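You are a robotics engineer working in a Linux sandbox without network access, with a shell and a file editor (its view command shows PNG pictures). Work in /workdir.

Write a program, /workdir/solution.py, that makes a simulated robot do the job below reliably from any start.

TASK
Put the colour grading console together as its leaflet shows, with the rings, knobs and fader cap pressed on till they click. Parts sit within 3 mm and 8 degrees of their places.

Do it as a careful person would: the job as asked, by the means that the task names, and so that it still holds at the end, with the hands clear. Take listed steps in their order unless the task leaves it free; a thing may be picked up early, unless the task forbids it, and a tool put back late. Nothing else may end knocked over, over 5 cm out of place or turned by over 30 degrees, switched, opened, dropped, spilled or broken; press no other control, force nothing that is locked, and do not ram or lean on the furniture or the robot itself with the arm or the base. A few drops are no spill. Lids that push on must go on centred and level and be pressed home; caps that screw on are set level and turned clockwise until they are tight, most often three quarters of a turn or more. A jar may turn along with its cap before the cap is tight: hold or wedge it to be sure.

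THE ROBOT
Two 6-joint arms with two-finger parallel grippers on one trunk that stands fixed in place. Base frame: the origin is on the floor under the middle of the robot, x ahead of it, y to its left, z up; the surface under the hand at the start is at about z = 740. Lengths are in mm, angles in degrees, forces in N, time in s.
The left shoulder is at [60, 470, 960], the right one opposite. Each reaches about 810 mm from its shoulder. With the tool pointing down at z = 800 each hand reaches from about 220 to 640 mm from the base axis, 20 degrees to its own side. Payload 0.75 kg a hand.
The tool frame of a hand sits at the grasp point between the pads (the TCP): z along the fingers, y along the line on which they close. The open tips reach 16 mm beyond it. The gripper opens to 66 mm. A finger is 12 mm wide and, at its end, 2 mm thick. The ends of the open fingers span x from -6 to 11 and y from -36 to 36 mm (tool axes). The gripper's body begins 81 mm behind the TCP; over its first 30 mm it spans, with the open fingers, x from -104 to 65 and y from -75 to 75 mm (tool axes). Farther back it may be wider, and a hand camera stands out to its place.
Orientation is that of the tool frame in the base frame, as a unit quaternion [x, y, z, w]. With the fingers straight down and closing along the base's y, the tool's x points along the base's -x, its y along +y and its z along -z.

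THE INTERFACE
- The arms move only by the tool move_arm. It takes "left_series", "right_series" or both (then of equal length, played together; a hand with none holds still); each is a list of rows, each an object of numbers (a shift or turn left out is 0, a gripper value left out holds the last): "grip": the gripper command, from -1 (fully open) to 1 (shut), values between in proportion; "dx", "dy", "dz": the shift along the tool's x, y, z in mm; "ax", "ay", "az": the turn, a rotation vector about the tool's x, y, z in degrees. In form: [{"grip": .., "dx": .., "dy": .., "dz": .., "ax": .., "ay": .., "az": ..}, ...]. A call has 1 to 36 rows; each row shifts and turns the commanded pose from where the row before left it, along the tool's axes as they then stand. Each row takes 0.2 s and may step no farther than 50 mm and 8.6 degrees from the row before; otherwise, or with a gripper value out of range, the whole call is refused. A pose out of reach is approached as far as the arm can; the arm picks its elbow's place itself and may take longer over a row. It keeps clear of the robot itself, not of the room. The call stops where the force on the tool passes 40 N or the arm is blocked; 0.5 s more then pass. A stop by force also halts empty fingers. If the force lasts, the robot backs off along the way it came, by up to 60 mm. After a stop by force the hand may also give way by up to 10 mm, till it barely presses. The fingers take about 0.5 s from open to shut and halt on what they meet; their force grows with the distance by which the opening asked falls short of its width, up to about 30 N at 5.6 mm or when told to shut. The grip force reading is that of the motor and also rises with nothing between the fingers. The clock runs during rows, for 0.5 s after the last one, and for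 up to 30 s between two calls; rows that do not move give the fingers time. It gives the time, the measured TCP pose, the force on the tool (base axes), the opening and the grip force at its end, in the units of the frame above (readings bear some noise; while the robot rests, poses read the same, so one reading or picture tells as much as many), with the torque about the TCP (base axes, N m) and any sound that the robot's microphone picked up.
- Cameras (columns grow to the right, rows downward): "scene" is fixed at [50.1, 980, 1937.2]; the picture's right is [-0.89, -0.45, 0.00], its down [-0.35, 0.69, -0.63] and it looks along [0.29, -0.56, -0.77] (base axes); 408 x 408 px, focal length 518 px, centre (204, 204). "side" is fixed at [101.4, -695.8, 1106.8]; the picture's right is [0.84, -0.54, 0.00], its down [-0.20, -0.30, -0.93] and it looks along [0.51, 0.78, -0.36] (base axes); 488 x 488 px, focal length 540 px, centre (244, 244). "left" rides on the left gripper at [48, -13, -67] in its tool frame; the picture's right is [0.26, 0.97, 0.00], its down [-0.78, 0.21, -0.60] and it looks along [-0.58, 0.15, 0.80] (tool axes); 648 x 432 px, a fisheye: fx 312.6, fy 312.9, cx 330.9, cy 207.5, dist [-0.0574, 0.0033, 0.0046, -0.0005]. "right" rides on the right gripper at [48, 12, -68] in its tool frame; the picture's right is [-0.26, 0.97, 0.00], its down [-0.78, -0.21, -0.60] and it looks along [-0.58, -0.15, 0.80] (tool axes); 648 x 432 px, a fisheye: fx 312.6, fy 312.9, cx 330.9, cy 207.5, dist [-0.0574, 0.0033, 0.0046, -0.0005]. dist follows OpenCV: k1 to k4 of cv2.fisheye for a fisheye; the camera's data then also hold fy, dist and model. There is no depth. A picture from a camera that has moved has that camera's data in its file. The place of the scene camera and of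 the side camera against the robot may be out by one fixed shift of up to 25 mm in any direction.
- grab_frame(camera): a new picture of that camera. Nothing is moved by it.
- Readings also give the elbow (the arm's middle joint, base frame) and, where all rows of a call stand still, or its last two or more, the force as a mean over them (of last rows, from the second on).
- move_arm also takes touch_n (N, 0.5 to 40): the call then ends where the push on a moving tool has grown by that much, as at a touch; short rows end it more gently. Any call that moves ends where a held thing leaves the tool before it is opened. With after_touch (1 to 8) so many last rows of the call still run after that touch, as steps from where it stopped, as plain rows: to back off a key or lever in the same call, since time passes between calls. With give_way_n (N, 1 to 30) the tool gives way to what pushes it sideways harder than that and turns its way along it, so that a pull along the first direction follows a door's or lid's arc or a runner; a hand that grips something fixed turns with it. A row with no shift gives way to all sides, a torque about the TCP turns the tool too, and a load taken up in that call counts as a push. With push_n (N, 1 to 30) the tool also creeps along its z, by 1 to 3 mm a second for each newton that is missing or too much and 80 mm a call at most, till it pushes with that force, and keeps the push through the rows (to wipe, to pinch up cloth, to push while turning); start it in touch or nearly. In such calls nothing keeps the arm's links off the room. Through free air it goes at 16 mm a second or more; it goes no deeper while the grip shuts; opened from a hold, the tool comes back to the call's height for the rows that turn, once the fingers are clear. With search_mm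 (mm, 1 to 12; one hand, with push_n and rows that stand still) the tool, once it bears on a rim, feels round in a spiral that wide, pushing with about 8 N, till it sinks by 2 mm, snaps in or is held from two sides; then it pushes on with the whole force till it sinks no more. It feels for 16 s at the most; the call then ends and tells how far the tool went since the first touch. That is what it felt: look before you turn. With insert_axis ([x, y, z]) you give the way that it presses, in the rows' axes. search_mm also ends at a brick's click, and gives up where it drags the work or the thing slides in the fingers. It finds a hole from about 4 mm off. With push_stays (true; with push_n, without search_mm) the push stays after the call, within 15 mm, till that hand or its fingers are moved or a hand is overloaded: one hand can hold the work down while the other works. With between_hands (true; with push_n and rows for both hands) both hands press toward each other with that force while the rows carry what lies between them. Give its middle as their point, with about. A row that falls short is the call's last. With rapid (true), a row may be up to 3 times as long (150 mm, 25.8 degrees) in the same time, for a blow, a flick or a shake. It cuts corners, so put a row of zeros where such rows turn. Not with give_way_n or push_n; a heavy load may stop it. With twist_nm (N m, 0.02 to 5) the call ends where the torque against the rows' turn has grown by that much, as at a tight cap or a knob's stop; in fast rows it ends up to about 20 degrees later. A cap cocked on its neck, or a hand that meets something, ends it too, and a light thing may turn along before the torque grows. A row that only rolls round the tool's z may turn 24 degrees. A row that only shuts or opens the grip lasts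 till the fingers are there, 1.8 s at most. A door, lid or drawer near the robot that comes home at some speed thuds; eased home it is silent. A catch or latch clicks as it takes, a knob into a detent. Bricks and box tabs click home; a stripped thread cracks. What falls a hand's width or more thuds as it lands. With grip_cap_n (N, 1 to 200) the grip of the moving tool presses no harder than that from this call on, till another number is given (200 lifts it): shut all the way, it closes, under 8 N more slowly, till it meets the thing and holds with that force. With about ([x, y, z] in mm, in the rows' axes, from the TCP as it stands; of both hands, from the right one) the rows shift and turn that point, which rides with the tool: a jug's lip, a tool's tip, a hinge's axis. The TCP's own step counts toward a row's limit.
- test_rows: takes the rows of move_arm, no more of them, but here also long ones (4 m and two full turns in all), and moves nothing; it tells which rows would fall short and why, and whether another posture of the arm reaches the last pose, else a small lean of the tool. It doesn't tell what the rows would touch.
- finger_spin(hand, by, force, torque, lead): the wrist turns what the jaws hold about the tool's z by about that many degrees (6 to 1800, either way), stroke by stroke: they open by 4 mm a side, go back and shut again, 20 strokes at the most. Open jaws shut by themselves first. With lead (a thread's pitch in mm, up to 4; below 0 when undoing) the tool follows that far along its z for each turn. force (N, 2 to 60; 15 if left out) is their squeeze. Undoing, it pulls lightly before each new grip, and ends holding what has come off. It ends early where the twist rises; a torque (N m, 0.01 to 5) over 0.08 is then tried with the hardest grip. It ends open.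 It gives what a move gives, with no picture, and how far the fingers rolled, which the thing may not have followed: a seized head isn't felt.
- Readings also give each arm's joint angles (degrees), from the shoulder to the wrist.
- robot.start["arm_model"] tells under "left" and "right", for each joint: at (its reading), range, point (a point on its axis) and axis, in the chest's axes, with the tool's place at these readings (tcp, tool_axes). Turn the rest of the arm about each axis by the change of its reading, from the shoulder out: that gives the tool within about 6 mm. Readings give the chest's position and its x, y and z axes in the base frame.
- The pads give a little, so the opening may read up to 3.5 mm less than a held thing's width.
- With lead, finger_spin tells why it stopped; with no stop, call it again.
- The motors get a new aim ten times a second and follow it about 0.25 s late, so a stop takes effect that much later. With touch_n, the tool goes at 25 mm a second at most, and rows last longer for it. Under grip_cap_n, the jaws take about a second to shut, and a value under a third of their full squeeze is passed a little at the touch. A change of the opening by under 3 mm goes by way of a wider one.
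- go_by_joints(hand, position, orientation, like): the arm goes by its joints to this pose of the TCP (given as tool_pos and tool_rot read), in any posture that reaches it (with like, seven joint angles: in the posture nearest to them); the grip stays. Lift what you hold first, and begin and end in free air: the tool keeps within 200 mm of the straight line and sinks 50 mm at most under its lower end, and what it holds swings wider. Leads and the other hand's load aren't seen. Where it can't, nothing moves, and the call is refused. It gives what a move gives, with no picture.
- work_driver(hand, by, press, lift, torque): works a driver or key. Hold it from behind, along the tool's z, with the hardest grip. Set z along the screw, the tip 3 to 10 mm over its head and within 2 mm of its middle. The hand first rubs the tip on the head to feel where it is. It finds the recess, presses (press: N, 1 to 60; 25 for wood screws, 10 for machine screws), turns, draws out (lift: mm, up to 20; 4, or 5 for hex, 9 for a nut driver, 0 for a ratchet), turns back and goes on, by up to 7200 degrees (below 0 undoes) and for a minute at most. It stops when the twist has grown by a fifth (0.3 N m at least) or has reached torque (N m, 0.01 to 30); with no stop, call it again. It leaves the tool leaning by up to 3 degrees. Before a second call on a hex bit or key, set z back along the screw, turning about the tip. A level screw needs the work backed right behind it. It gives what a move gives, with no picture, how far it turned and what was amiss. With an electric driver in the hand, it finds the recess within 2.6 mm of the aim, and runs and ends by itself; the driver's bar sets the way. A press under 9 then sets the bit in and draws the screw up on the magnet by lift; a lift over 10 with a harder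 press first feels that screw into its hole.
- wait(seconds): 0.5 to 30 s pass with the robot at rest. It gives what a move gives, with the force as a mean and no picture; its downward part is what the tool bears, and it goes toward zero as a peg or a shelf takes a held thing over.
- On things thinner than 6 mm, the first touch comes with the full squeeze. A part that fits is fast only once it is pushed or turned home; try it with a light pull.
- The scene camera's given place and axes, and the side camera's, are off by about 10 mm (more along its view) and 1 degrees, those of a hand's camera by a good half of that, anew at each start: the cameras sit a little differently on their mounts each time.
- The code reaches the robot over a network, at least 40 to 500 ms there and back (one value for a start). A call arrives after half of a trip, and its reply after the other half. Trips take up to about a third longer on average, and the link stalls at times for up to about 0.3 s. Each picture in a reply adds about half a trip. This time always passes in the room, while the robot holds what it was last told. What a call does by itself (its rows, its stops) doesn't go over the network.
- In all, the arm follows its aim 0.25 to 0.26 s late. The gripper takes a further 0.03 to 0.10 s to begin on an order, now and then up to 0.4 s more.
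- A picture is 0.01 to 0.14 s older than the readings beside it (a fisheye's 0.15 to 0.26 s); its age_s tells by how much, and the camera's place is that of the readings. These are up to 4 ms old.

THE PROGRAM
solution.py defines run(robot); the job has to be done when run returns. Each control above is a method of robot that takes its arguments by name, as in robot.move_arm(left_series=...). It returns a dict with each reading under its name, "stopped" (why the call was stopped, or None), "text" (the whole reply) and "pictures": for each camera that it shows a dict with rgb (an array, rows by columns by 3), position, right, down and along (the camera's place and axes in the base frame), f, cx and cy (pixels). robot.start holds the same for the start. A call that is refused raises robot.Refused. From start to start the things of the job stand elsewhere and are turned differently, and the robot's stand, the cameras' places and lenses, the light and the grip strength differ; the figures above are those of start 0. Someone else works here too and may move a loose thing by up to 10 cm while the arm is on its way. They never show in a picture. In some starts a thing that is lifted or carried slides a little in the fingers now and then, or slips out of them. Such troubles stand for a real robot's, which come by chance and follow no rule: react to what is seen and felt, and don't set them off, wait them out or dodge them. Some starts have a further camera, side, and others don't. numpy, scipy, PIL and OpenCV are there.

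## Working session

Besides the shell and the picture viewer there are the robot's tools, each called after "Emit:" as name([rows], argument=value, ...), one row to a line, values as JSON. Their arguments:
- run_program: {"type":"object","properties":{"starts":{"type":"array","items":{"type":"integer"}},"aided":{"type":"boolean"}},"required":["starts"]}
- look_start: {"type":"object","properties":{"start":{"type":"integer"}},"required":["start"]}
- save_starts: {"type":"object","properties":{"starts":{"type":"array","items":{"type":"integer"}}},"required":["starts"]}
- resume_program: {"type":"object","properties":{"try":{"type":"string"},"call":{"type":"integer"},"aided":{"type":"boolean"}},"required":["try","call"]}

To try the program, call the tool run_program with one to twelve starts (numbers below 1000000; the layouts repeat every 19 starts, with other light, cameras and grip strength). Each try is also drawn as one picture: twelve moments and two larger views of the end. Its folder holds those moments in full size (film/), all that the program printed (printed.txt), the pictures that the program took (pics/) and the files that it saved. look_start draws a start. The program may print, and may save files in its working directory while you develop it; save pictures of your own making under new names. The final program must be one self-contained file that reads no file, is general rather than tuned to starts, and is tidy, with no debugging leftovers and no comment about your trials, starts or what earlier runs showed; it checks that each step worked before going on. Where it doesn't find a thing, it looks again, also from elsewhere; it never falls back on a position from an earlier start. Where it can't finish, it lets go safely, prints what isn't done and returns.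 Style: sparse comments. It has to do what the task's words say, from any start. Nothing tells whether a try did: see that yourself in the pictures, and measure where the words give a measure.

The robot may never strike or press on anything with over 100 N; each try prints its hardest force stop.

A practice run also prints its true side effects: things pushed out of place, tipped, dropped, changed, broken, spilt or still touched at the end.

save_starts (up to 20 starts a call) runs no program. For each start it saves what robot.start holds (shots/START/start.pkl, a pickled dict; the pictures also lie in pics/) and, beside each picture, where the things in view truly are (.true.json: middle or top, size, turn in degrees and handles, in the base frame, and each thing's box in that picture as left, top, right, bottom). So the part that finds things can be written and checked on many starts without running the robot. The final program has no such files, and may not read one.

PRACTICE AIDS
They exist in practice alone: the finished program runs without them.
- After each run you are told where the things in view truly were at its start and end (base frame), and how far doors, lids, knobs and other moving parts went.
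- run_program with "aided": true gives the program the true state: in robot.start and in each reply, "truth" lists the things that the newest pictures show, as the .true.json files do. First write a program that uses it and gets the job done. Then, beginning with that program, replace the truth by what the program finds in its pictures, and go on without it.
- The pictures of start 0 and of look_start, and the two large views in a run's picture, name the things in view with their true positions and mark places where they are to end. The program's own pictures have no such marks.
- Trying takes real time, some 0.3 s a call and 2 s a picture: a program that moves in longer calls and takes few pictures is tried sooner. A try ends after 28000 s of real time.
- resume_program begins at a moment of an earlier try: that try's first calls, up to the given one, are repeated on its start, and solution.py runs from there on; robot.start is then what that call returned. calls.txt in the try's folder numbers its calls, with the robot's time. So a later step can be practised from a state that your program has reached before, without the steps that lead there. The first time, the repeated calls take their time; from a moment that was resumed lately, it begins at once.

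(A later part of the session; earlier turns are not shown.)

```bash
cd /workdir && cat c_plan.py c_work.py
```

```text
# ---------------------------------------------------------------- choosing how to hold a part

Hold = namedtuple("Hold", "cost tilt heading width")
Route = namedtuple("Route", "cost arm pick place")


def opening_for(width):
    return min(width + 18, 66)


def grasp_pose(kind, pose, hold):
    """The tool's pose that holds an upright part."""
    R = tool_frame(hold.heading, -hold.tilt)
    beyond = (7 - 3 * np.sin(np.radians(hold.tilt))) / np.cos(np.radians(hold.tilt))
    return pose[0] + kind.pinch * UP + R @ (vec(0, 0, beyond) - PAD), R


def hand_points(opening):
    """Points on the fingers' outsides and on the gripper's body."""
    finger = [(8, 3, 17), (-2, 3, 16), (10, 8, 4), (-7, 4, 2), (13, 13, -9), (-13, 5, -14), (18, 25, -35), (-24, 7, -45),
              (36, 32, -52)]
    body = [(x, y, z) for x, z, half in ((-104, -106, 30), (-116, -128, 30), (-38, -88, 75), (62, -60, 25))
            for y in np.linspace(-half, half, 5)]
    return np.vstack([on_finger(finger, side, opening) for side in (-1, 1)]), np.array(body)


class Planner:
    TILTS = range(8, 51, 3)

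    def __init__(self, bench, part):
        self.bench, self.part, self.kind = bench, part, part.kind
        things = [(bench.where(other), other.kind.shape) for other in bench.parts if other is not part]
        self.posts = np.array([(*pose[0][:2], shape.radius, pose[0][2] + shape.height) for pose, shape in things if pose] + [
            (*bench.on_console(seat)[0][:2], 5, bench.console[0][2] + POST_HEIGHT) for seat in (*SHAFTS.values(), FADER)
            if seat is not part.seat])

    def room(self, tool, opening, floor):
        """The least gap between the hand and the things around it."""
        fingers, body = (tool[0] + points @ tool[1].T for points in hand_points(opening))
        points, console = np.vstack([fingers, body]), self.bench.console
        beside = np.linalg.norm(points[:, None, :2] - self.posts[:, :2], axis=2) - self.posts[:, 2]
        gaps = [np.maximum(beside, points[:, 2:] - self.posts[:, 3]).min(), body[:, 2].min() - floor]
        if floor < console[0][2] - 10:
            local = (points - console[0]) @ console[1]
            gaps.append(np.maximum((abs(local[:, :2]) - CASE).max(1), local[:, 2]).min())
        return min(gaps)

    def hold(self, arm, pose, tilt, width):
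        """The best heading for holding the part at a pose with this tilt, or None."""
        bearing = arm.linkage.bearing(pose[0])
        if self.kind is CAP:
            rolls = wrap(yaw_of(pose[1]) + 90 * (width > 20) + vec(0, 180) - bearing)
        else:
            rolls = np.outer((1, -1), (166, 150, 135, 120, 100, 75, 45, 15)).ravel()
        floor = self.bench.console[0][2] if self.bench.over_console(pose[0]) else self.bench.table()
        holds = []
        for roll in rolls:
            skew, roll = max(abs(roll) - 166, 0), np.clip(roll, -166, 166)   # the closing jaws square a cap up
            hold = Hold(0, tilt, bearing + roll, width)
            tool = grasp_pose(self.kind, pose, hold)
            stretch = arm.linkage.stretch(tool)
            if stretch < 592:
                room = self.room(tool, opening_for(width), floor)
                cost = 0.03 * abs(166 * arm.sign - roll) + skew + 0.6 * max(stretch - 572, 0) + 3 * max(10 - room, 0)
                if room > 1:
                    holds.append(hold._replace(cost=cost))
        for hold in sorted(holds):
            q = arm.linkage.joints(grasp_pose(self.kind, pose, hold))
            if ((q > arm.linkage.range[:, 0] + 4) & (q < arm.linkage.range[:, 1] - 4)).all():
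                return hold

    def direct(self, arm, start, goal):
        """The best way for one arm to take the part from start to goal."""
        best = Route(np.inf, arm, None, None)
        for tilt in self.TILTS:
            steep = 0.4 * tilt + max(tilt - (40 if self.kind is BALL else 28), 0)
            for width in (16, 34) if self.kind is CAP else (self.kind.width,):
                pick = steep < best.cost and self.hold(arm, start, tilt, width)
                place = pick and self.hold(arm, goal, tilt, width)
                if place:
                    cost = steep + pick.cost + place.cost + 6 * (width != self.kind.width)
                    best = min(best, Route(cost, arm, pick, place), key=lambda route: route.cost)
        return best

    def stopovers(self):
        """Seats or poses at which one hand can leave the part for the other."""
        bench = self.bench
        if self.kind is BALL:
            return [(seat, bench.on_console(seat + BALL.seated * UP)) for seat in SOCKETS
                    if seat is not self.part.seat and all(other.sits is not seat for other in bench.parts)]
        spots = [vec(x, y, bench.table()) for x in (340, 300, 260) for y in (0, 50, -50)]
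        spots = [spot for spot in spots if not bench.over_console(spot, 70)
                 and (np.linalg.norm(self.posts[:, :2] - spot[:2], axis=1) - self.posts[:, 2]).min() > 55]
        return [(None, flat_pose(*spot, yaw)) for spot in spots[:2] for yaw in range(0, 180, 30 if self.kind is CAP else 180)]

    def next_leg(self):
        """The route to take now, with the seat or else the pose where it ends."""
        bench, part = self.bench, self.part
        start, goal = bench.where(part), bench.on_console(part.seat + part.kind.seated * UP)
        legs = [(route.cost, route, part.seat, goal) for route in (self.direct(arm, start, goal) for arm in bench.arms)]
        if min(leg[0] for leg in legs) > 22:
            for seat, stop in self.stopovers():
                if distance(stop, start) > 40:
                    first, second = (min((self.direct(arm, a, b) for arm in bench.arms), key=lambda route: route.cost)
                                     for a, b in ((start, stop), (stop, goal)))
                    legs.append((first.cost + second.cost + 6, first, seat, stop))
        cost, *leg = min(legs, key=lambda leg: leg[0])
        if cost == np.inf:
            raise Trouble("neither hand can reach it")
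        return leg


# ---------------------------------------------------------------- picking and placing

IN_HAND = vec(0.5, 0.5, 2, 3, 3, 3)


class Assembler(Bench):

    def relocate(self, arm, picture, part):
        """Updates where a part is from a picture taken over it. Tells whether it was seen."""
        if part.sits is None:
            return self.spot(arm, picture, part.kind, part)
        return self.sight_console(arm, picture, part.sits)

    def approach(self, part):
        """Brings a hand over a part, following it if it has been moved. Gives the leg to go."""
        for _ in range(8):
            if part.kind is RING:
                self.sort_rings()
            elif self.where(part) is None:
                self.search(part)
            route, seat, stop = Planner(self, part).next_leg()
            arm, before = self.use(route.arm), self.where(part)
            point, R = grasp_pose(part.kind, before, route.pick)
            arm.travel((point + 50 * UP, R), opening=opening_for(route.pick.width))
            if self.relocate(arm, arm.look(), part):
                hold = Planner(self, part).hold(arm, self.where(part), route.pick.tilt, route.pick.width)
                if hold and distance(self.where(part), before) < 18 and abs(hold.heading - route.pick.heading) < 20:
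                    return route._replace(pick=hold), seat, stop
            elif part.sits is None:
                self.inspect(part)
            else:
                self.survey(arm, arm.overlook(before[0], 270))
        raise Trouble("it isn't where it seemed to be")

    def pick(self, part, arm, hold):
        kind = part.kind
        pose = self.where(part)
        point, R = grasp_pose(kind, pose, hold)
        arm.line((point + 28 * UP, R))
        arm.sink(point, (18, 8, 3, 0))
        picture = arm.look()
        seen = examine(picture, arm.camera(picture), kind, [pose], likeness(picture, kind))
        off = chain(inverse(arm.tool()), grasp_pose(kind, seen.pose, hold))[0]
        if seen.misfit > 1.9 or (abs(off) > (4.5, (arm.opening - hold.width) / 2, 4.5)).any():
            raise Trouble("the fingers missed it")
        arm.grip(0)
        if abs(arm.opening - hold.width + 1) > 3:
            raise Trouble("it isn't gripped squarely")
        heading = hold.heading + 90 * (hold.width != kind.width)
        arm.held = chain(inverse(arm.tool()), (seen.pose[0], turn(heading * UP)))
        arm.held[0][1] -= chain(arm.held, (kind.pinch * UP, np.eye(3)))[0][1]
        self.origin = part.sits, seen.pose, hold
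        arm.part, arm.width, part.pose, part.sits = part, arm.opening, None, None
        arm.rise(35)
        self.check_hold(arm, arm.look())

    def check_hold(self, arm, picture):
        """Measures how the part sits in the fingers, and masks it in the picture."""
        if abs(arm.opening - arm.width) > 4:
            raise Trouble("it slipped out of the fingers")
        shape, mount = arm.part.kind.shape, arm.mount()
        arm.held, share, _ = fit_shape(picture, mount, shape, arm.held, IN_HAND, (5, 3, 2, 2))
        picture.free = picture.free & ~outline_mask(picture, mount, shape, arm.held, 5)

    def tool_over(self, arm, goal, hold):
        """The tool's pose that has the held part upright at a goal."""
        if arm.part.kind is BALL:
            R = tool_frame(hold.heading, -hold.tilt)
            return goal[0] - R @ arm.held[0], R
        yaw = hold.heading + 90 * (hold.width != arm.part.kind.width)
        if arm.part.kind is CAP:
            yaw += wrap(2 * (yaw_of(goal[1]) - yaw)) / 2
        return chain((goal[0], turn(yaw * UP)), inverse(arm.held))

    def let_go(self, arm, width):
        arm.grip(opening_for(width) - 8 * (arm.part.kind is BALL))
        arm.part = None
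        arm.relax()
        arm.rise(40)

    def set_down(self, arm, goal, hold):
        part = arm.part
        point, R = self.tool_over(arm, goal, hold)
        arm.travel((point + 40 * UP, R))
        self.check_hold(arm, arm.look())
        point, R = self.tool_over(arm, goal, hold)
        arm.line((point + 20 * UP, R))
        arm.sink(point, (10, 3, 0))
        arm.press(2)
        part.pose = goal
        self.let_go(arm, hold.width)

    def line_up(self, arm, seat, hold):
        """Brings the held part to just over its seat, going by the pictures on the way."""
        kind = arm.part.kind

        def goal():
            return self.tool_over(arm, self.on_console(seat + kind.meets * UP), hold)

        for _ in range(6):
            hold = Planner(self, arm.part).hold(arm, self.on_console(seat + kind.seated * UP), hold.tilt, hold.width)
            if hold is None:
                raise Trouble("its seat is out of this hand's reach")
            point, R = goal()
            arm.travel((point + 38 * UP, R))
            picture = arm.look()
            self.check_hold(arm, picture)
            if not self.sight_console(arm, picture, seat):
                arm.rise(90)
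                picture = arm.look()
                self.check_hold(arm, picture)
                self.sight_console(arm, picture, seat)
                continue
            if distance(goal(), (point, R)) > 14:
                continue
            point, R = goal()
            arm.line((point + 22 * UP, R))
            arm.sink(point, (13, 7, 3))
            picture = arm.look()
            self.check_hold(arm, picture)
            if self.sight_console(arm, picture, seat) and distance(goal(), arm.tool()) < 5:
                if distance(goal(), arm.tool()) > 1.5:
                    arm.sink(goal()[0], (2.5,))
                if distance(goal(), arm.tool()) < 2.5:
                    return hold
            arm.rise(25)
        raise Trouble("it can't be lined up with its seat")

    def seat_error(self, arm, seat):
        return chain(arm.tool(), arm.held)[0] - self.on_console(seat + arm.part.kind.seated * UP)[0]

    def put_in(self, arm, seat, hold):
        part, kind = arm.part, arm.part.kind
        for _ in range(3):
            hold = self.line_up(arm, seat, hold)
            arm.clicked = False
            if kind is BALL:
                arm.shift((1.5 - self.seat_error(arm, seat)[2]) * UP)
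                break
            arm.seek(14, 5)
            off = self.seat_error(arm, seat)
            if arm.clicked or np.linalg.norm(off[:2]) < 6 and off[2] < 0.45 * kind.meets:
                break
            arm.relax()
            arm.rise(30)
        else:
            raise Trouble("it doesn't go on")
        part.sits = seat
        self.let_go(arm, hold.width)
        picture = arm.look()
        if self.sight_console(arm, picture, seat) and not self.is_seated(arm, picture, part) and not arm.clicked:
            part.sits = None
            raise Trouble("it didn't stay in its seat")
        if kind is not BALL:
            self.press_home(arm, part)

    def press_home(self, arm, part):
        """Presses on a seated part with the fingertips till it clicks."""
        for newtons in (14, 22, 30):
            if arm.clicked:
                return
            arm.grip(45 if part.kind is RING else 6)
            R = arm.tool()[1]
            lowest = min((TIP_BACK, TIP_FRONT), key=lambda tip: R[2] @ tip) * (1, 0, 1)
            point = self.where(part)[0] + part.kind.shape.height * UP - R @ lowest
            arm.line((point + 18 * UP, R))
            arm.sink(point, (9, 4, 1))
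            arm.press(newtons)
            arm.rise(30)
            self.sight_console(arm, arm.look(), part.sits)
        if not arm.clicked:
            print(f"{part.name}: pressed hard, but no click was heard")

    def is_seated(self, arm, picture, part):
        pose, camera, guide = self.where(part), arm.camera(picture), likeness(picture, part.kind)
        if part.kind in (RING, CAP):
            seen = examine(picture, camera, part.kind, [pose], guide)
            return seen.misfit < 2 and distance(seen.pose, pose) < 3
        radius, heights = (9, (12, 17)) if part.kind is BALL else (2.5, (2, 6, 10))   # a knob covers its shaft
        at = picture.pixels(np.vstack([pose[0] + radius * circle(8) + z * UP for z in heights]), camera)
        return np.percentile(sample(guide, at[None]), 30) > 0.3

    def recover(self, arm):
        """Gets a hand empty and clear after a step has failed."""
        if arm.part and abs(arm.opening - arm.width) > 4:
            arm.part = None
        if arm.part:
            seat, pose, hold = self.origin
            arm.rise(20)
            if seat is None:
                self.set_down(arm, pose, hold)
            else:
                self.put_in(arm, seat, hold)
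        if not arm.parked:
            arm.grip(66 if arm.tool()[0][2] > CRUISE - 30 else min(arm.opening + 12, 66))
            arm.rise(max(CRUISE - 30 - arm.tool()[0][2], 1))

    def install(self, part):
        troubles = []
        while not part.home():
            try:
                route, seat, stop = self.approach(part)
                self.pick(part, route.arm, route.pick)
                if seat is None:
                    self.set_down(route.arm, stop, route.place)
                else:
                    self.put_in(route.arm, seat, route.place)
            except Trouble as trouble:
                troubles.append(trouble)
                print(f"{part.name}: {trouble}")
                for arm in self.arms:
                    self.recover(arm)
                if len(troubles) > 7:
                    raise Stuck(trouble)

    def missing(self):
        """Looks over the console, and gives the parts that aren't seen in their seats."""
        unseen = list(self.parts)
        for x, swing in ((-80, 0), (60, 0), (-40, 50), (40, 50)):
            if unseen:
                point = self.on_console(vec(x, 10, 0))[0]
                arm = self.nearest_arm(point)
                picture = self.survey(arm, arm.overlook(point, 220, swing))
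                unseen = [part for part in unseen if not self.is_seated(arm, picture, part)]
        return unseen

    def assemble(self):
        for arm in self.arms:
            self.calibrate(arm)
        for _ in range(3):
            for part in self.parts:
                self.install(part)
            missing = self.missing()
            if not missing:
                return
            for part in missing:
                print(f"{part.name}: not seen in its seat")
                part.sits = None

    def stand_back(self):
        """Leaves both hands empty and clear of the work, as far as that can be done."""
        for arm in self.arms:
            for step in (self.recover, Arm.park):
                try:
                    step(arm)
                except (Trouble, Stuck, arm.robot.Refused) as reason:
                    print(f"{arm.side} hand: {reason}")


def run(robot):
    job = Assembler(robot)
    try:
        job.assemble()
    except (Trouble, Stuck, robot.Refused) as reason:
        print(f"Stopped: {reason}")
    job.stand_back()
    undone = [part.name for part in job.parts if not part.home()]
    print("Not done: " + ", ".join(undone) if undone else "The console is assembled.")
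```

```bash
cd /workdir && cat c_find.py c_part.py; cat dev.py e8.py mk.sh v.sh
```

```text
class Kind:
    """What a part looks like and how it is held. `tint` is log red/green and log green/blue."""

    def __init__(self, shape, tint, width, pinch, seated, meets):
        self.shape, self.tint, self.width = shape, tint, width
        self.pinch = pinch      # height in the part's frame at which the pads cross its axis
        self.seated = seated    # its height over the face when it is home
        self.meets = meets      # and where it first touches


TABLE_TINT = vec(-0.12, 0.06)
BALL = Kind(Sphere(20), vec(0.9, 0), 40, 2, 11, 14)
RING = Kind(round_shape(28.55, 18, 2.1, 19.2), None, 57, 11.5, 0, 8)
KNOBS = {colour: Kind(round_shape(11, 19, 1.2), tint, 22, 11.5, 1.5, POST_HEIGHT) for colour, tint in
         (("red", vec(0.85, 0.06)), ("green", vec(-0.46, 0.33)), ("blue", vec(-0.38, -0.4)))}
CAP = Kind(box_shape(17, 8, 19, 1), vec(0.03, 0.6), 16, 11.5, 1.5, POST_HEIGHT)


def likeness(picture, kind):
    """An image that is 1 where it has the part's colour and 0 on the table. The fingers serve as grey."""
    if kind.tint is None:
        return None
    log = np.log(cv2.GaussianBlur(picture.rgb, (0, 0), 0.7) + 8)
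    tint = log[..., :2] - log[..., 1:]
    grey = picture.fingers & (picture.rgb.min(2) > 40) & (picture.rgb.max(2) < 235)
    own, seen = kind.tint - TABLE_TINT, tint - TABLE_TINT - (np.median(tint[grey][::7], axis=0) if grey.any() else 0)
    return ((seen @ own - 0.6 * abs(seen @ vec(own[1], -own[0]))) / (own @ own)).astype(np.float32)


def outline_mask(picture, camera, shape, pose, margin=0):
    eye = chain(inverse(pose), camera)
    mask = np.zeros(picture.lens.shape, np.uint8)
    corners = picture.pixels(shape.edges(eye[0])[0], eye)
    cv2.fillConvexPoly(mask, cv2.convexHull((16 * corners).round().astype(np.int32)), 1, shift=4)
    return cv2.dilate(mask, disc(margin)) > 0


def likely_spots(picture, camera, kind, z, guide):
    """Where such a part may stand at height z, best first."""
    cell, shape = 1.5, kind.shape
    xs, ys = (np.arange(-360, 360, cell) + c for c in camera[0][:2])
    height = z + (shape.height if kind is RING else shape.middle[2])
    x, y = np.meshgrid(xs, ys, indexing="ij")
    at = picture.pixels(np.stack([x, y, np.full_like(x, height)], -1), camera)
    seen = picture.shows(at) & (np.hypot(x - camera[0][0], y - camera[0][1]) < 1.7 * (camera[0][2] - height))
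    if kind is RING:
        view = cv2.GaussianBlur(np.log(sample(picture.rgb, at) + 30), (0, 0), 0.8)
        slope = cv2.Sobel(view, -1, 0, 1, scale=1 / 8) + 1j * cv2.Sobel(view, -1, 1, 0, scale=1 / 8)
        edge = (slope ** 2).mean(2)
        edge = edge / (abs(edge) + 0.03 ** 2) * seen
        k = np.arange(-22, 23) * cell
        k = k[:, None] + 1j * k + 1e-6
        rims = sum(np.exp(-0.5 * ((abs(k) - r) / 1.2) ** 2) / r for r in (shape.hole, shape.radius - 1))
        rims = rims * (k / abs(k)) ** 2 / rims.sum()
        score, least = cv2.filter2D(edge.real, -1, rims.real) + cv2.filter2D(edge.imag, -1, rims.imag), 0.12
    else:
        score, least = cv2.GaussianBlur(np.clip(sample(guide, at), 0, 1) * seen, (0, 0), kind.width / 4 / cell), 0.2
    score = score.astype(np.float32)
    i, j = np.nonzero((score >= cv2.dilate(score, np.ones((15, 15)))) & (score > least))
    return [vec(xs[i[k]], ys[j[k]], z) for k in np.argsort(-score[i, j])[:12]]


def blobs_around(picture, guide, pixel, size, scale):
    """Outlines of the patch of colour at a pixel, by several thresholds. `size` is its radius, `scale` pixels per mm."""
    v, u = np.ogrid[:guide.shape[0], :guide.shape[1]]
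    away = np.hypot(u - pixel[0], v - pixel[1]) / size
    core, around = (away < 0.6) & picture.free, (away > 1.4) & (away < 2.2) & picture.free
    if core.sum() < 10 or around.sum() < 30:
        return
    low, high = np.percentile(guide[around], 60), np.percentile(guide[core], 75)
    usual = guide > max(low, -0.1) + np.clip(0.4 * (high - low), 0.15, 0.3)
    burnt = (picture.rgb[..., 0] > 243) & (picture.rgb[..., 0] > picture.rgb[..., 1] - 3)
    for mask in (usual | burnt, usual, guide > low + 0.08, guide > (low + 2 * high) / 3):
        mask = (mask & picture.free & (away < 2.2)).astype(np.uint8)
        mask = cv2.morphologyEx(mask, cv2.MORPH_CLOSE, disc(int(1.5 + 0.7 * scale)))
        labels = cv2.connectedComponents(cv2.morphologyEx(mask, cv2.MORPH_OPEN, disc(int(1.5 + 1.5 * scale))))[1]
        counts = np.bincount(labels[core], minlength=2)[1:]
        if counts.max() > 0.3 * core.sum():
            mask &= cv2.dilate((labels == 1 + counts.argmax()).astype(np.uint8), disc(2))
            yield max(cv2.findContours(mask, cv2.RETR_EXTERNAL, cv2.CHAIN_APPROX_NONE)[0], key=len)[:, 0].astype(float)


def fit_blob(picture, camera, shape, pose, outline, stiffness):
    """Fits a part's pose to how far a patch reaches in each direction.

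    Gives the pose, the misfit in mm and the share of directions that nothing hides.
    """
    ways = circle(32)[:, :2]
    ends = outline[(outline @ ways.T).argmax(0)]
    clear = picture.shows(ends, cv2.erode(picture.free.astype(np.uint8), disc(3)) > 0)
    scale = picture.focal[0] / np.linalg.norm(pose[0] - camera[0])

    def miss(x):
        eye = chain(inverse(shape.nudged(pose, x)), camera)
        over = (picture.pixels(shape.silhouette(eye[0]), eye) @ ways.T).max(0) - (ends * ways).sum(1)
        return np.where(clear, over, np.minimum(over, 0))

    x = np.zeros(6)
    for _ in range(4):
        x, left, _ = robust_fit(miss, x, stiffness + shape.locks, 1.5 * scale, np.zeros(6))
    left = left - clear * np.clip(left.sum() / max(clear.sum(), 1), -1, 1)
    return shape.nudged(pose, x), np.sqrt((left ** 2).sum() / max(clear.sum(), 1)) / scale, clear.mean()


Sighting = namedtuple("Sighting", "pose misfit visible")


def examine(picture, camera, kind, starts, guide):
    """The best fit of a part from these starting poses."""
    shape, stiffness = kind.shape, vec(0.02, 0.02, 1 if kind is BALL else 4, 30, 30, 0.01)
    middle = chain(starts[0], (shape.middle, np.eye(3)))[0]
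    scale = picture.focal[0] / np.linalg.norm(middle - camera[0])
    best = Sighting(starts[0], 9.0, 0.0)
    if guide is not None:
        for outline in blobs_around(picture, guide, picture.pixels(middle, camera), shape.size * scale, scale):
            fits = [Sighting(*fit_blob(picture, camera, shape, start, outline, stiffness)) for start in starts]
            best = min([best] + fits, key=lambda fit: fit.misfit)
            if best.misfit < 0.6:
                return best
    if kind is RING or kind is CAP and best.visible:
        pose, share, visible = fit_shape(picture, camera, shape, best.pose, stiffness, (2 * scale + 2, 3, 2, 2))
        best = min(best, Sighting(pose, (2.6 if kind is RING else 4) * (1 - share), visible), key=lambda fit: fit.misfit)
    return best


def find_parts(picture, camera, kind, z, allowed):
    """Sightings of all that may be a part of this kind standing at height z, best first."""
    guide, found = likeness(picture, kind), []
    yaws = range(0, 180, 45 if kind is CAP else 180)
    fits = [examine(picture, camera, kind, [flat_pose(*spot, yaw) for yaw in yaws], guide)
            for spot in filter(allowed, likely_spots(picture, camera, kind, z, guide))]
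    for seen in sorted(fits, key=lambda seen: seen.misfit):
        if seen.misfit < 1.7 and seen.visible > 0.6 and all(distance(seen.pose, other.pose) > 15 for other in found):
            found.append(seen)
    return found


def ring_shade(picture, camera, pose):
    """The log of a ring's brightness over that of the table round it, with a bonus where it is burnt out."""
    def brightness(points):
        at = picture.pixels(points, camera)
        return np.median(sample(picture.rgb, at[None])[0][picture.shows(at)].mean(1)) + 1

    top, table = brightness(pose[0] + 23 * circle(48) + 18 * UP), brightness(pose[0] + 48 * circle(48))
    return np.log(top / table) + 0.01 * max(top - 235, 0)


# ---------------------------------------------------------------- the loose parts
# A part's frame has its origin in the middle of its underside; a ball's is at its centre.

class Shape:
    """A convex body given by its corners, with perhaps a round hole in its top."""

    def __init__(self, corners, hole=0.0, unseen=(5,)):
        self.corners, self.hole = corners, hole
        self.locks = 50.0 * np.isin(np.arange(6), unseen)   # turns that don't show are not fitted
        self.height = corners[:, 2].max()
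        self.radius = np.linalg.norm(corners[:, :2], axis=1).max()
        self.middle = UP * (corners[:, 2].min() + self.height) / 2
        self.size = np.linalg.norm(corners - self.middle, axis=1).max()

    def nudged(self, pose, x):
        R = turn(x[3:])
        return chain(pose, (self.middle + x[:3] - R @ self.middle, R))

    def silhouette(self, eye):
        rays, view = self.corners - eye, unit(self.middle - eye)
        across = np.linalg.svd(view[None])[2][1:]
        flat = rays @ across.T / (rays @ view)[:, None]
        return self.corners[cv2.convexHull(flat.astype(np.float32), returnPoints=False)[:, 0]]

    def edges(self, eye, n=72):
        """Points on the outline, their tangents and outward directions."""
        a = self.silhouette(eye)
        along = np.roll(a, -1, 0) - a
        ends = np.cumsum(np.linalg.norm(np.cross(along, unit(self.middle - eye)), axis=1))
        t = np.interp((np.arange(n) + 0.5) / n * ends[-1], np.r_[0, ends], np.arange(len(a) + 1))
        k = t.astype(int)
        points = a[k] + (t - k)[:, None] * along[k]
        found = [(points, unit(along[k]), unit(points - self.middle))]
        if self.hole:
            found.append((self.height * UP + self.hole * circle(n), np.cross(UP, circle(n)), -circle(n)))
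        return [np.vstack(column) for column in zip(*found)]


class Sphere(Shape):
    def __init__(self, radius):
        super().__init__(radius * np.vstack([np.eye(3), -np.eye(3)]), unseen=(3, 4, 5))

    def silhouette(self, eye):
        sine = self.radius / np.linalg.norm(eye)
        return self.radius * (sine * unit(eye) + np.sqrt(1 - sine ** 2) * circle(72)[:, :2] @ np.linalg.svd(eye[None])[2][1:])


def round_shape(radius, height, chamfer, hole=0.0):
    return Shape(np.vstack([r * circle(72) + z * UP for r, z in
                            ((radius, 0), (radius, height - chamfer), (radius - chamfer, height))]), hole)


def box_shape(x, y, height, chamfer):
    return Shape(np.array([(sx * (x - a), sy * (y - b), z) for sx in (-1, 1) for sy in (-1, 1) for a, b, z in
                           ((0, chamfer, 0), (chamfer, 0, 0), (0, chamfer, height - chamfer),
                            (chamfer, 0, height - chamfer), (chamfer, chamfer, height))], float), unseen=())


def fit_shape(picture, camera, shape, pose, stiffness, reaches):
    """Fits a part's pose to its edges. Gives the pose, the share of its visible edges found, and the share visible."""
    x = np.zeros(6)
    near = max(1.0, 0.45 * picture.focal[0] / np.linalg.norm(pose[0] - camera[0]))

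    def seen_from(v):
        return chain(inverse(shape.nudged(pose, v)), camera)

    for reach in reaches:
        now = seen_from(x)
        points, along, outward = shape.edges(now[0])
        at, normals = picture.normals(points, along, outward, now)
        seen = picture.shows(at)
        edge, good = find_edges(picture.rgb, at, normals, reach)
        good &= seen
        if good.sum() < 12:
            return pose, 0.0, seen.mean()
        x, miss, _ = robust_fit(lambda v: ((picture.pixels(points[good], seen_from(v)) - edge[good]) * normals[good]).sum(1),
                                x, stiffness + shape.locks, max(0.4, reach / 5), np.zeros(6))
    return chain(camera, inverse(seen_from(x))), (abs(miss) < near).sum() / seen.sum(), seen.mean()


# ---- development helpers
import sys,pickle,time,traceback
sys.stdout=open('out.txt','w',buffering=1)
np.set_printoptions(suppress=True,linewidth=200,precision=1,legacy='1.25')
LOG=[];STACK=[];LAST={};CELL=[]
def hook(cls,name):
    old=getattr(cls,name) if cls else globals()[name]
    def deco(f):
        new=lambda *a,**k:f(old,*a,**k)
        if cls: setattr(cls,name,new)
        else: globals()[name]=new
    return deco
def say(*a): print('%5.0f'%LAST.get('time',0),*a)
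@hook(Arm,'note')
def _(old,self,reply):
    old(self,reply);LAST.update(time=reply['time'],reply=reply)
    x=[l for l in reply['text'].split('\n') if l.startswith(('heard','the ','stopped'))]
    if x: say('   ',self.side[0],' | '.join(x)[:230],'op',self.opening,'at',self.tool()[0],'F',vec(*reply[self.side+'_ft_force']))
class Spy:
    def __init__(s,r): s.r=r;s.n=0
    def __getattr__(s,k):
        v=getattr(s.r,k)
        if not callable(v) or k=='Refused': return v
        def f(**kw):
            s.n+=1;LAST['n']=s.n;o=v(**kw)
            if k=='grab_frame':
                LAST['truth']=o.get('truth')
                if 'heard' in o['text']: say('grab',o['text'][:200])
            return o
        return f
@hook(Arm,'look')
def _(old,self):
    p=old(self);c=CELL[0]
    LOG.append(dict(side=self.side,q=p.q,opening=p.opening,tag='/'.join(STACK),rgb=p.rgb.astype(np.uint8),intr=(p.focal,p.centre,p.dist),camera=self.camera(p),mount=self.mount(),console=c.console,truth=LAST.get('truth'),time=LAST['time'],call=LAST['n'],held0=self.held if self.part else None,part=self.part and self.part.name,sits={x.name:x.sits for x in c.parts if x.sits is not None},poses={x.name:x.pose for x in c.parts},table=c.table()))
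    p.n=len(LOG)-1;return p
for nm in ('calibrate','search','inspect','missing','approach','pick','set_down','line_up','put_in','press_home','recover','install'):
    def mk(nm):
        @hook(Assembler,nm)
        def _(old,self,*a,**k):
            if nm in('install','search','inspect'): say('==',nm,a[0].name,'call',LAST['n'])
            STACK.append(a[0].name[:7] if nm=='install' else nm)
            try: return old(self,*a,**k)
            finally: STACK.pop()
    mk(nm)
@hook(Planner,'next_leg')
def _(old,self):
    t=time.process_time();r,seat,stop=leg=old(self);say('leg',r.arm.side,'cost %.0f tilt %d w %d'%(r.cost,r.pick.tilt,r.pick.width),'head %.0f %.0f'%(r.pick.heading,r.place.heading),self.bench.where(self.part)[0],'->',stop[0],'relay' if seat is not self.part.seat else '','%.1fs'%(time.process_time()-t));return leg
@hook(Assembler,'relocate')
def _(old,self,arm,p,part):
    a=self.where(part);r=old(self,arm,p,part);say('#%d reloc'%p.n,round(distance(a,self.where(part)),1) if r else None);return r
@hook(None,'examine')
def _(old,p,cam,kind,starts,*a):
    r=old(p,cam,kind,starts,*a)
    if STACK[-1] in('put_in','missing'): say('exam',gap(starts[0],r.pose)[:3],'mis %.2f'%r[1])
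    if STACK[-1]=='pick': LOG[p.n]['seen']=r.pose;say('#%d bottom'%p.n,gap(starts[0],r.pose),'mis %.2f vis %.2f'%r[1:],'tool',chain(inverse(chain(cam,inverse(LOG[p.n]['mount']))),chain(r.pose,(kind.pinch*UP,np.eye(3))))[0])
    return r
@hook(None,'fit_shape')
def _(old,*a):
    r=old(*a);LAST['fit']=r;return r
@hook(Assembler,'check_hold')
def _(old,self,arm,p):
    h=arm.held;old(self,arm,p);LOG[p.n]['held']=arm.held;say('#%d held'%p.n,gap(h,arm.held),'share %.2f'%LAST['fit'][1],'op',arm.opening)
@hook(Bench,'fit_console')
def _(old,self,arm,p):
    LAST['con']=f=old(self,arm,p);return f
@hook(Bench,'sight_console')
def _(old,self,arm,p,near):
    c=self.on_console(near);r=old(self,arm,p,near);f=LAST['con'];LOG[p.n]['console1']=self.console
    say('#%d con'%p.n,r and '%s hits %d %.2f'%(gap(c,self.on_console(near))[[0,1,2,5]],f.hits,f.share),'part off',chain(arm.tool(),arm.held)[0]-self.on_console(near)[0] if arm.part else '');return r
@hook(Assembler,'seat_error')
def _(old,self,arm,seat):
    r=old(self,arm,seat);say('seat error',r,arm.clicked);return r
@hook(Assembler,'is_seated')
def _(old,self,arm,p,part):
    r=old(self,arm,p,part);say('#%d seated'%p.n,part.name,r);return r
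@hook(Arm,'seek')
def _(old,self,*a):
    say('seek',a,'call',LAST['n']);return old(self,*a)
def save(cell,robot):
    pickle.dump(dict(log=LOG,cal=cell.cal.__dict__|dict(linkages=None),model=robot.start.get('arm_model'),truth=robot.start.get('truth')),open('log.pkl','wb'))
@hook(Arm,'press')
def _(old,self,n):
    a=self.tool()[0];old(self,n);say('press',n,self.tool()[0]-a,self.clicked)
@hook(None,'ring_shade')
def _(old,p,cam,pose):
    r=old(p,cam,pose);say('#%d shade %.2f'%(p.n,r),pose[0]);return r
@hook(Calibration,'add_fingers')
def _(old,self,side,m,info):
    say('fingers',side,gap(self.mounts[side],m),'shares',np.sort(LAST.pop('sh'))[::-1][:10].round(2).tolist());old(self,side,m,info)
@hook(None,'fit_fingers')
def _(old,*a):
    r=old(*a);LAST.setdefault('sh',[]).append(r[0]);return r
run0=run
@hook(Assembler,'__init__')
def _(old,self,robot):
    CELL.append(self);old(self,robot)
def run(robot):
    try: run0(Spy(robot));say('END')
    except Exception: say('CRASH',traceback.format_exc()[-900:])
    finally: save(CELL[0],robot);say('cpu',time.process_time(),'pics',len(LOG),'calls',LAST['n'])
#!/bin/bash
cd /workdir; cat $(cat parts.txt) dev.py $1 > solution.py; python -m py_compile solution.py
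#!/bin/bash
# v.sh RUNDIR from to : compact log
sed -E 's/\[ +/[/g; s/ +/ /g; s/stopped in row [0-9]+ \((left|right) hand\)/STOP/; s/; the commanded pose is now the measured one//; s/the (left|right) tool went since the first touch/went/; s/it sank and bears again, or is held from two sides/sank/; s/\. /\.0 /g; s/\.\]/.0]/g' runs/$1/out.txt | awk -v a=${2:-0} -v b=${3:-99999} '{t=$1+0; if ($1 ~ /^[0-9]+$/) T=t; if (T>=a && T<=b) print}' | cut -c1-${4:-190}
```

```bash
cd /workdir && ./v.sh 015_start112 215 335 | head -90
```

```text
 222 #43 con False part off 
 222 #43 shade 0.03 [356.4 -315.6 738.2]
 222 == inspect grey ring call 185
 229 #44 con [-0.9 4.0 -4.8 -0.2] hits 114 0.78 part off 
 229 #44 shade -0.93 [671.8 -315.3 738.2]
 229 == inspect black ring call 188
 233 #45 con False part off 
 233 #45 shade 0.03 [356.5 -315.4 738.3]
 233 == inspect white ring call 191
 239 #46 con [0.1 -3.4 3.7 0.4] hits 152 0.86 part off 
 239 #46 shade 0.57 [513.6 -307.5 738.1]
 239 leg right cost 7 tilt 17 w 57 head -152 -117 [671.8 -315.3 738.2] -> [467.2 -4.6 769.4] 0.0s
 242 #47 reloc None
 242 == inspect black ring call 197
 245 #48 con [0.0 2.9 -3.4 -0.5] hits 107 0.79 part off 
 245 #48 shade -0.89 [671.7 -315.5 738.1]
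 245 leg right cost 7 tilt 17 w 57 head -152 -117 [671.7 -315.5 738.1] -> [468.1 -1.3 766.1] 0.0s
 248 #49 reloc None
 248 == inspect black ring call 203
 251 #50 con [0.2 -0.4 0.4 0.1] hits 110 0.81 part off 
 251 #50 shade -0.90 [671.6 -315.5 738.1]
 251 leg right cost 7 tilt 17 w 57 head -152 -117 [671.6 -315.5 738.1] -> [468.2 -1.8 766.5] 0.0s
 253 #51 reloc None
 253 == inspect black ring call 209
 256 #52 con [0.1 0.2 0.2 0.0 ] hits 104 0.73 part off 
 256 #52 shade -0.90 [671.7 -315.3 738.1]
 256 leg right cost 7 tilt 17 w 57 head -152 -117 [671.7 -315.3 738.1] -> [468.2 -1.6 766.7] 0.0s
 259 #53 reloc None
 259 == inspect black ring call 215
 262 #54 con [-0.4 0.0 -0.3 -0.0 ] hits 106 0.77 part off 
 262 #54 shade -0.90 [671.7 -315.5 738.1]
 262 leg right cost 7 tilt 17 w 57 head -152 -117 [671.7 -315.5 738.1] -> [467.9 -1.5 766.4] 0.1s
 264 #55 reloc None
 264 == inspect black ring call 221
 267 #56 con [0.3 0.2 -0.3 0.0 ] hits 115 0.80 part off 
 267 #56 shade -0.90 [671.7 -315.3 738.1]
 267 leg right cost 7 tilt 17 w 57 head -152 -117 [671.7 -315.3 738.1] -> [468.1 -1.4 766.1] 0.1s
 270 #57 reloc None
 270 == inspect black ring call 227
 273 #58 con [-0.1 0.3 0.0 -0.0 ] hits 109 0.73 part off 
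 273 #58 shade -0.89 [671.8 -315.2 738.1]
 273 leg right cost 7 tilt 17 w 57 head -152 -117 [671.8 -315.2 738.1] -> [468.0 -1.0 766.1] 0.0s
 276 #59 reloc None
 276 == inspect black ring call 233
 278 #60 con [-0.1 -0.3 0.0 0.0 ] hits 109 0.76 part off 
 278 #60 shade -0.89 [671.6 -315.6 738.1]
 278 leg right cost 7 tilt 17 w 57 head -152 -117 [671.6 -315.6 738.1] -> [467.9 -1.3 766.1] 0.1s
 281 #61 reloc None
 281 == inspect black ring call 239
 284 #62 con [0.0 -0.3 0.2 0.0 ] hits 107 0.78 part off 
 284 #62 shade -0.90 [671.5 -315.3 738.1]
black ring: it isn't where it seemed to be
 286 leg right cost 7 tilt 17 w 57 head -152 -117 [671.5 -315.3 738.1] -> [467.9 -1.6 766.3] 0.0s
 288 #63 reloc None
 288 == inspect black ring call 247
 291 #64 con [0.1 0.3 -0.1 0.0 ] hits 112 0.77 part off 
 291 #64 shade -0.89 [671.9 -315.3 738.1]
 291 leg right cost 7 tilt 17 w 57 head -152 -117 [671.9 -315.3 738.1] -> [468.0 -1.4 766.2] 0.1s
 294 #65 reloc None
 294 == inspect black ring call 253
 297 #66 con [-0.1 0.5 0.1 -0.1] hits 116 0.82 part off 
 297 #66 shade -0.90 [671.7 -315.0 738.1]
 297 leg right cost 7 tilt 17 w 57 head -152 -117 [671.7 -315.0 738.1] -> [468.1 -0.8 766.3] 0.1s
 300 #67 reloc None
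 300 == inspect black ring call 259
 302 #68 con [0.1 -0.8 0.0 0.0 ] hits 109 0.78 part off 
 302 #68 shade -0.89 [671.6 -315.5 738.1]
 302 leg right cost 7 tilt 17 w 57 head -152 -117 [671.6 -315.5 738.1] -> [468.0 -1.7 766.3] 0.0s
 305 #69 reloc None
 305 == inspect black ring call 265
 308 #70 con [-0.4 0.4 0.1 -0.0 ] hits 111 0.80 part off 
 308 #70 shade -0.90 [671.5 -315.2 738.1]
 308 leg right cost 7 tilt 17 w 57 head -152 -117 [671.5 -315.2 738.1] -> [467.7 -1.3 766.4] 0.0s
 310 #71 reloc None
 310 == inspect black ring call 271
 313 #72 con [0.4 0.3 -0.4 -0.0 ] hits 108 0.77 part off 
 313 #72 shade -0.91 [671.7 -315.3 738.1]
 313 leg right cost 7 tilt 17 w 57 head -152 -117 [671.7 -315.3 738.1] -> [468.1 -1.0 765.9] 0.0s
 316 #73 reloc None
 316 == inspect black ring call 277
 319 #74 con [0.1 -0.6 0.6 0.1] hits 113 0.78 part off 
 319 #74 shade -0.89 [671.8 -315.3 738.1]
 319 leg right cost 7 tilt 17 w 57 head -152 -117 [671.8 -315.3 738.1] -> [468.1 -1.7 766.5] 0.0s
 322 #75 reloc None
 322 == inspect black ring call 283
 324 #76 con [0.1 0.3 -0.4 -0.1] hits 114 0.83 part off 
 324 #76 shade -0.89 [671.7 -315.4 738.1]
 324 leg right cost 7 tilt 17 w 57 head -152 -117 [671.7 -315.4 738.1] -> [468.4 -1.3 766.1] 0.0s
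 327 #77 reloc None
 327 == inspect black ring call 289
```

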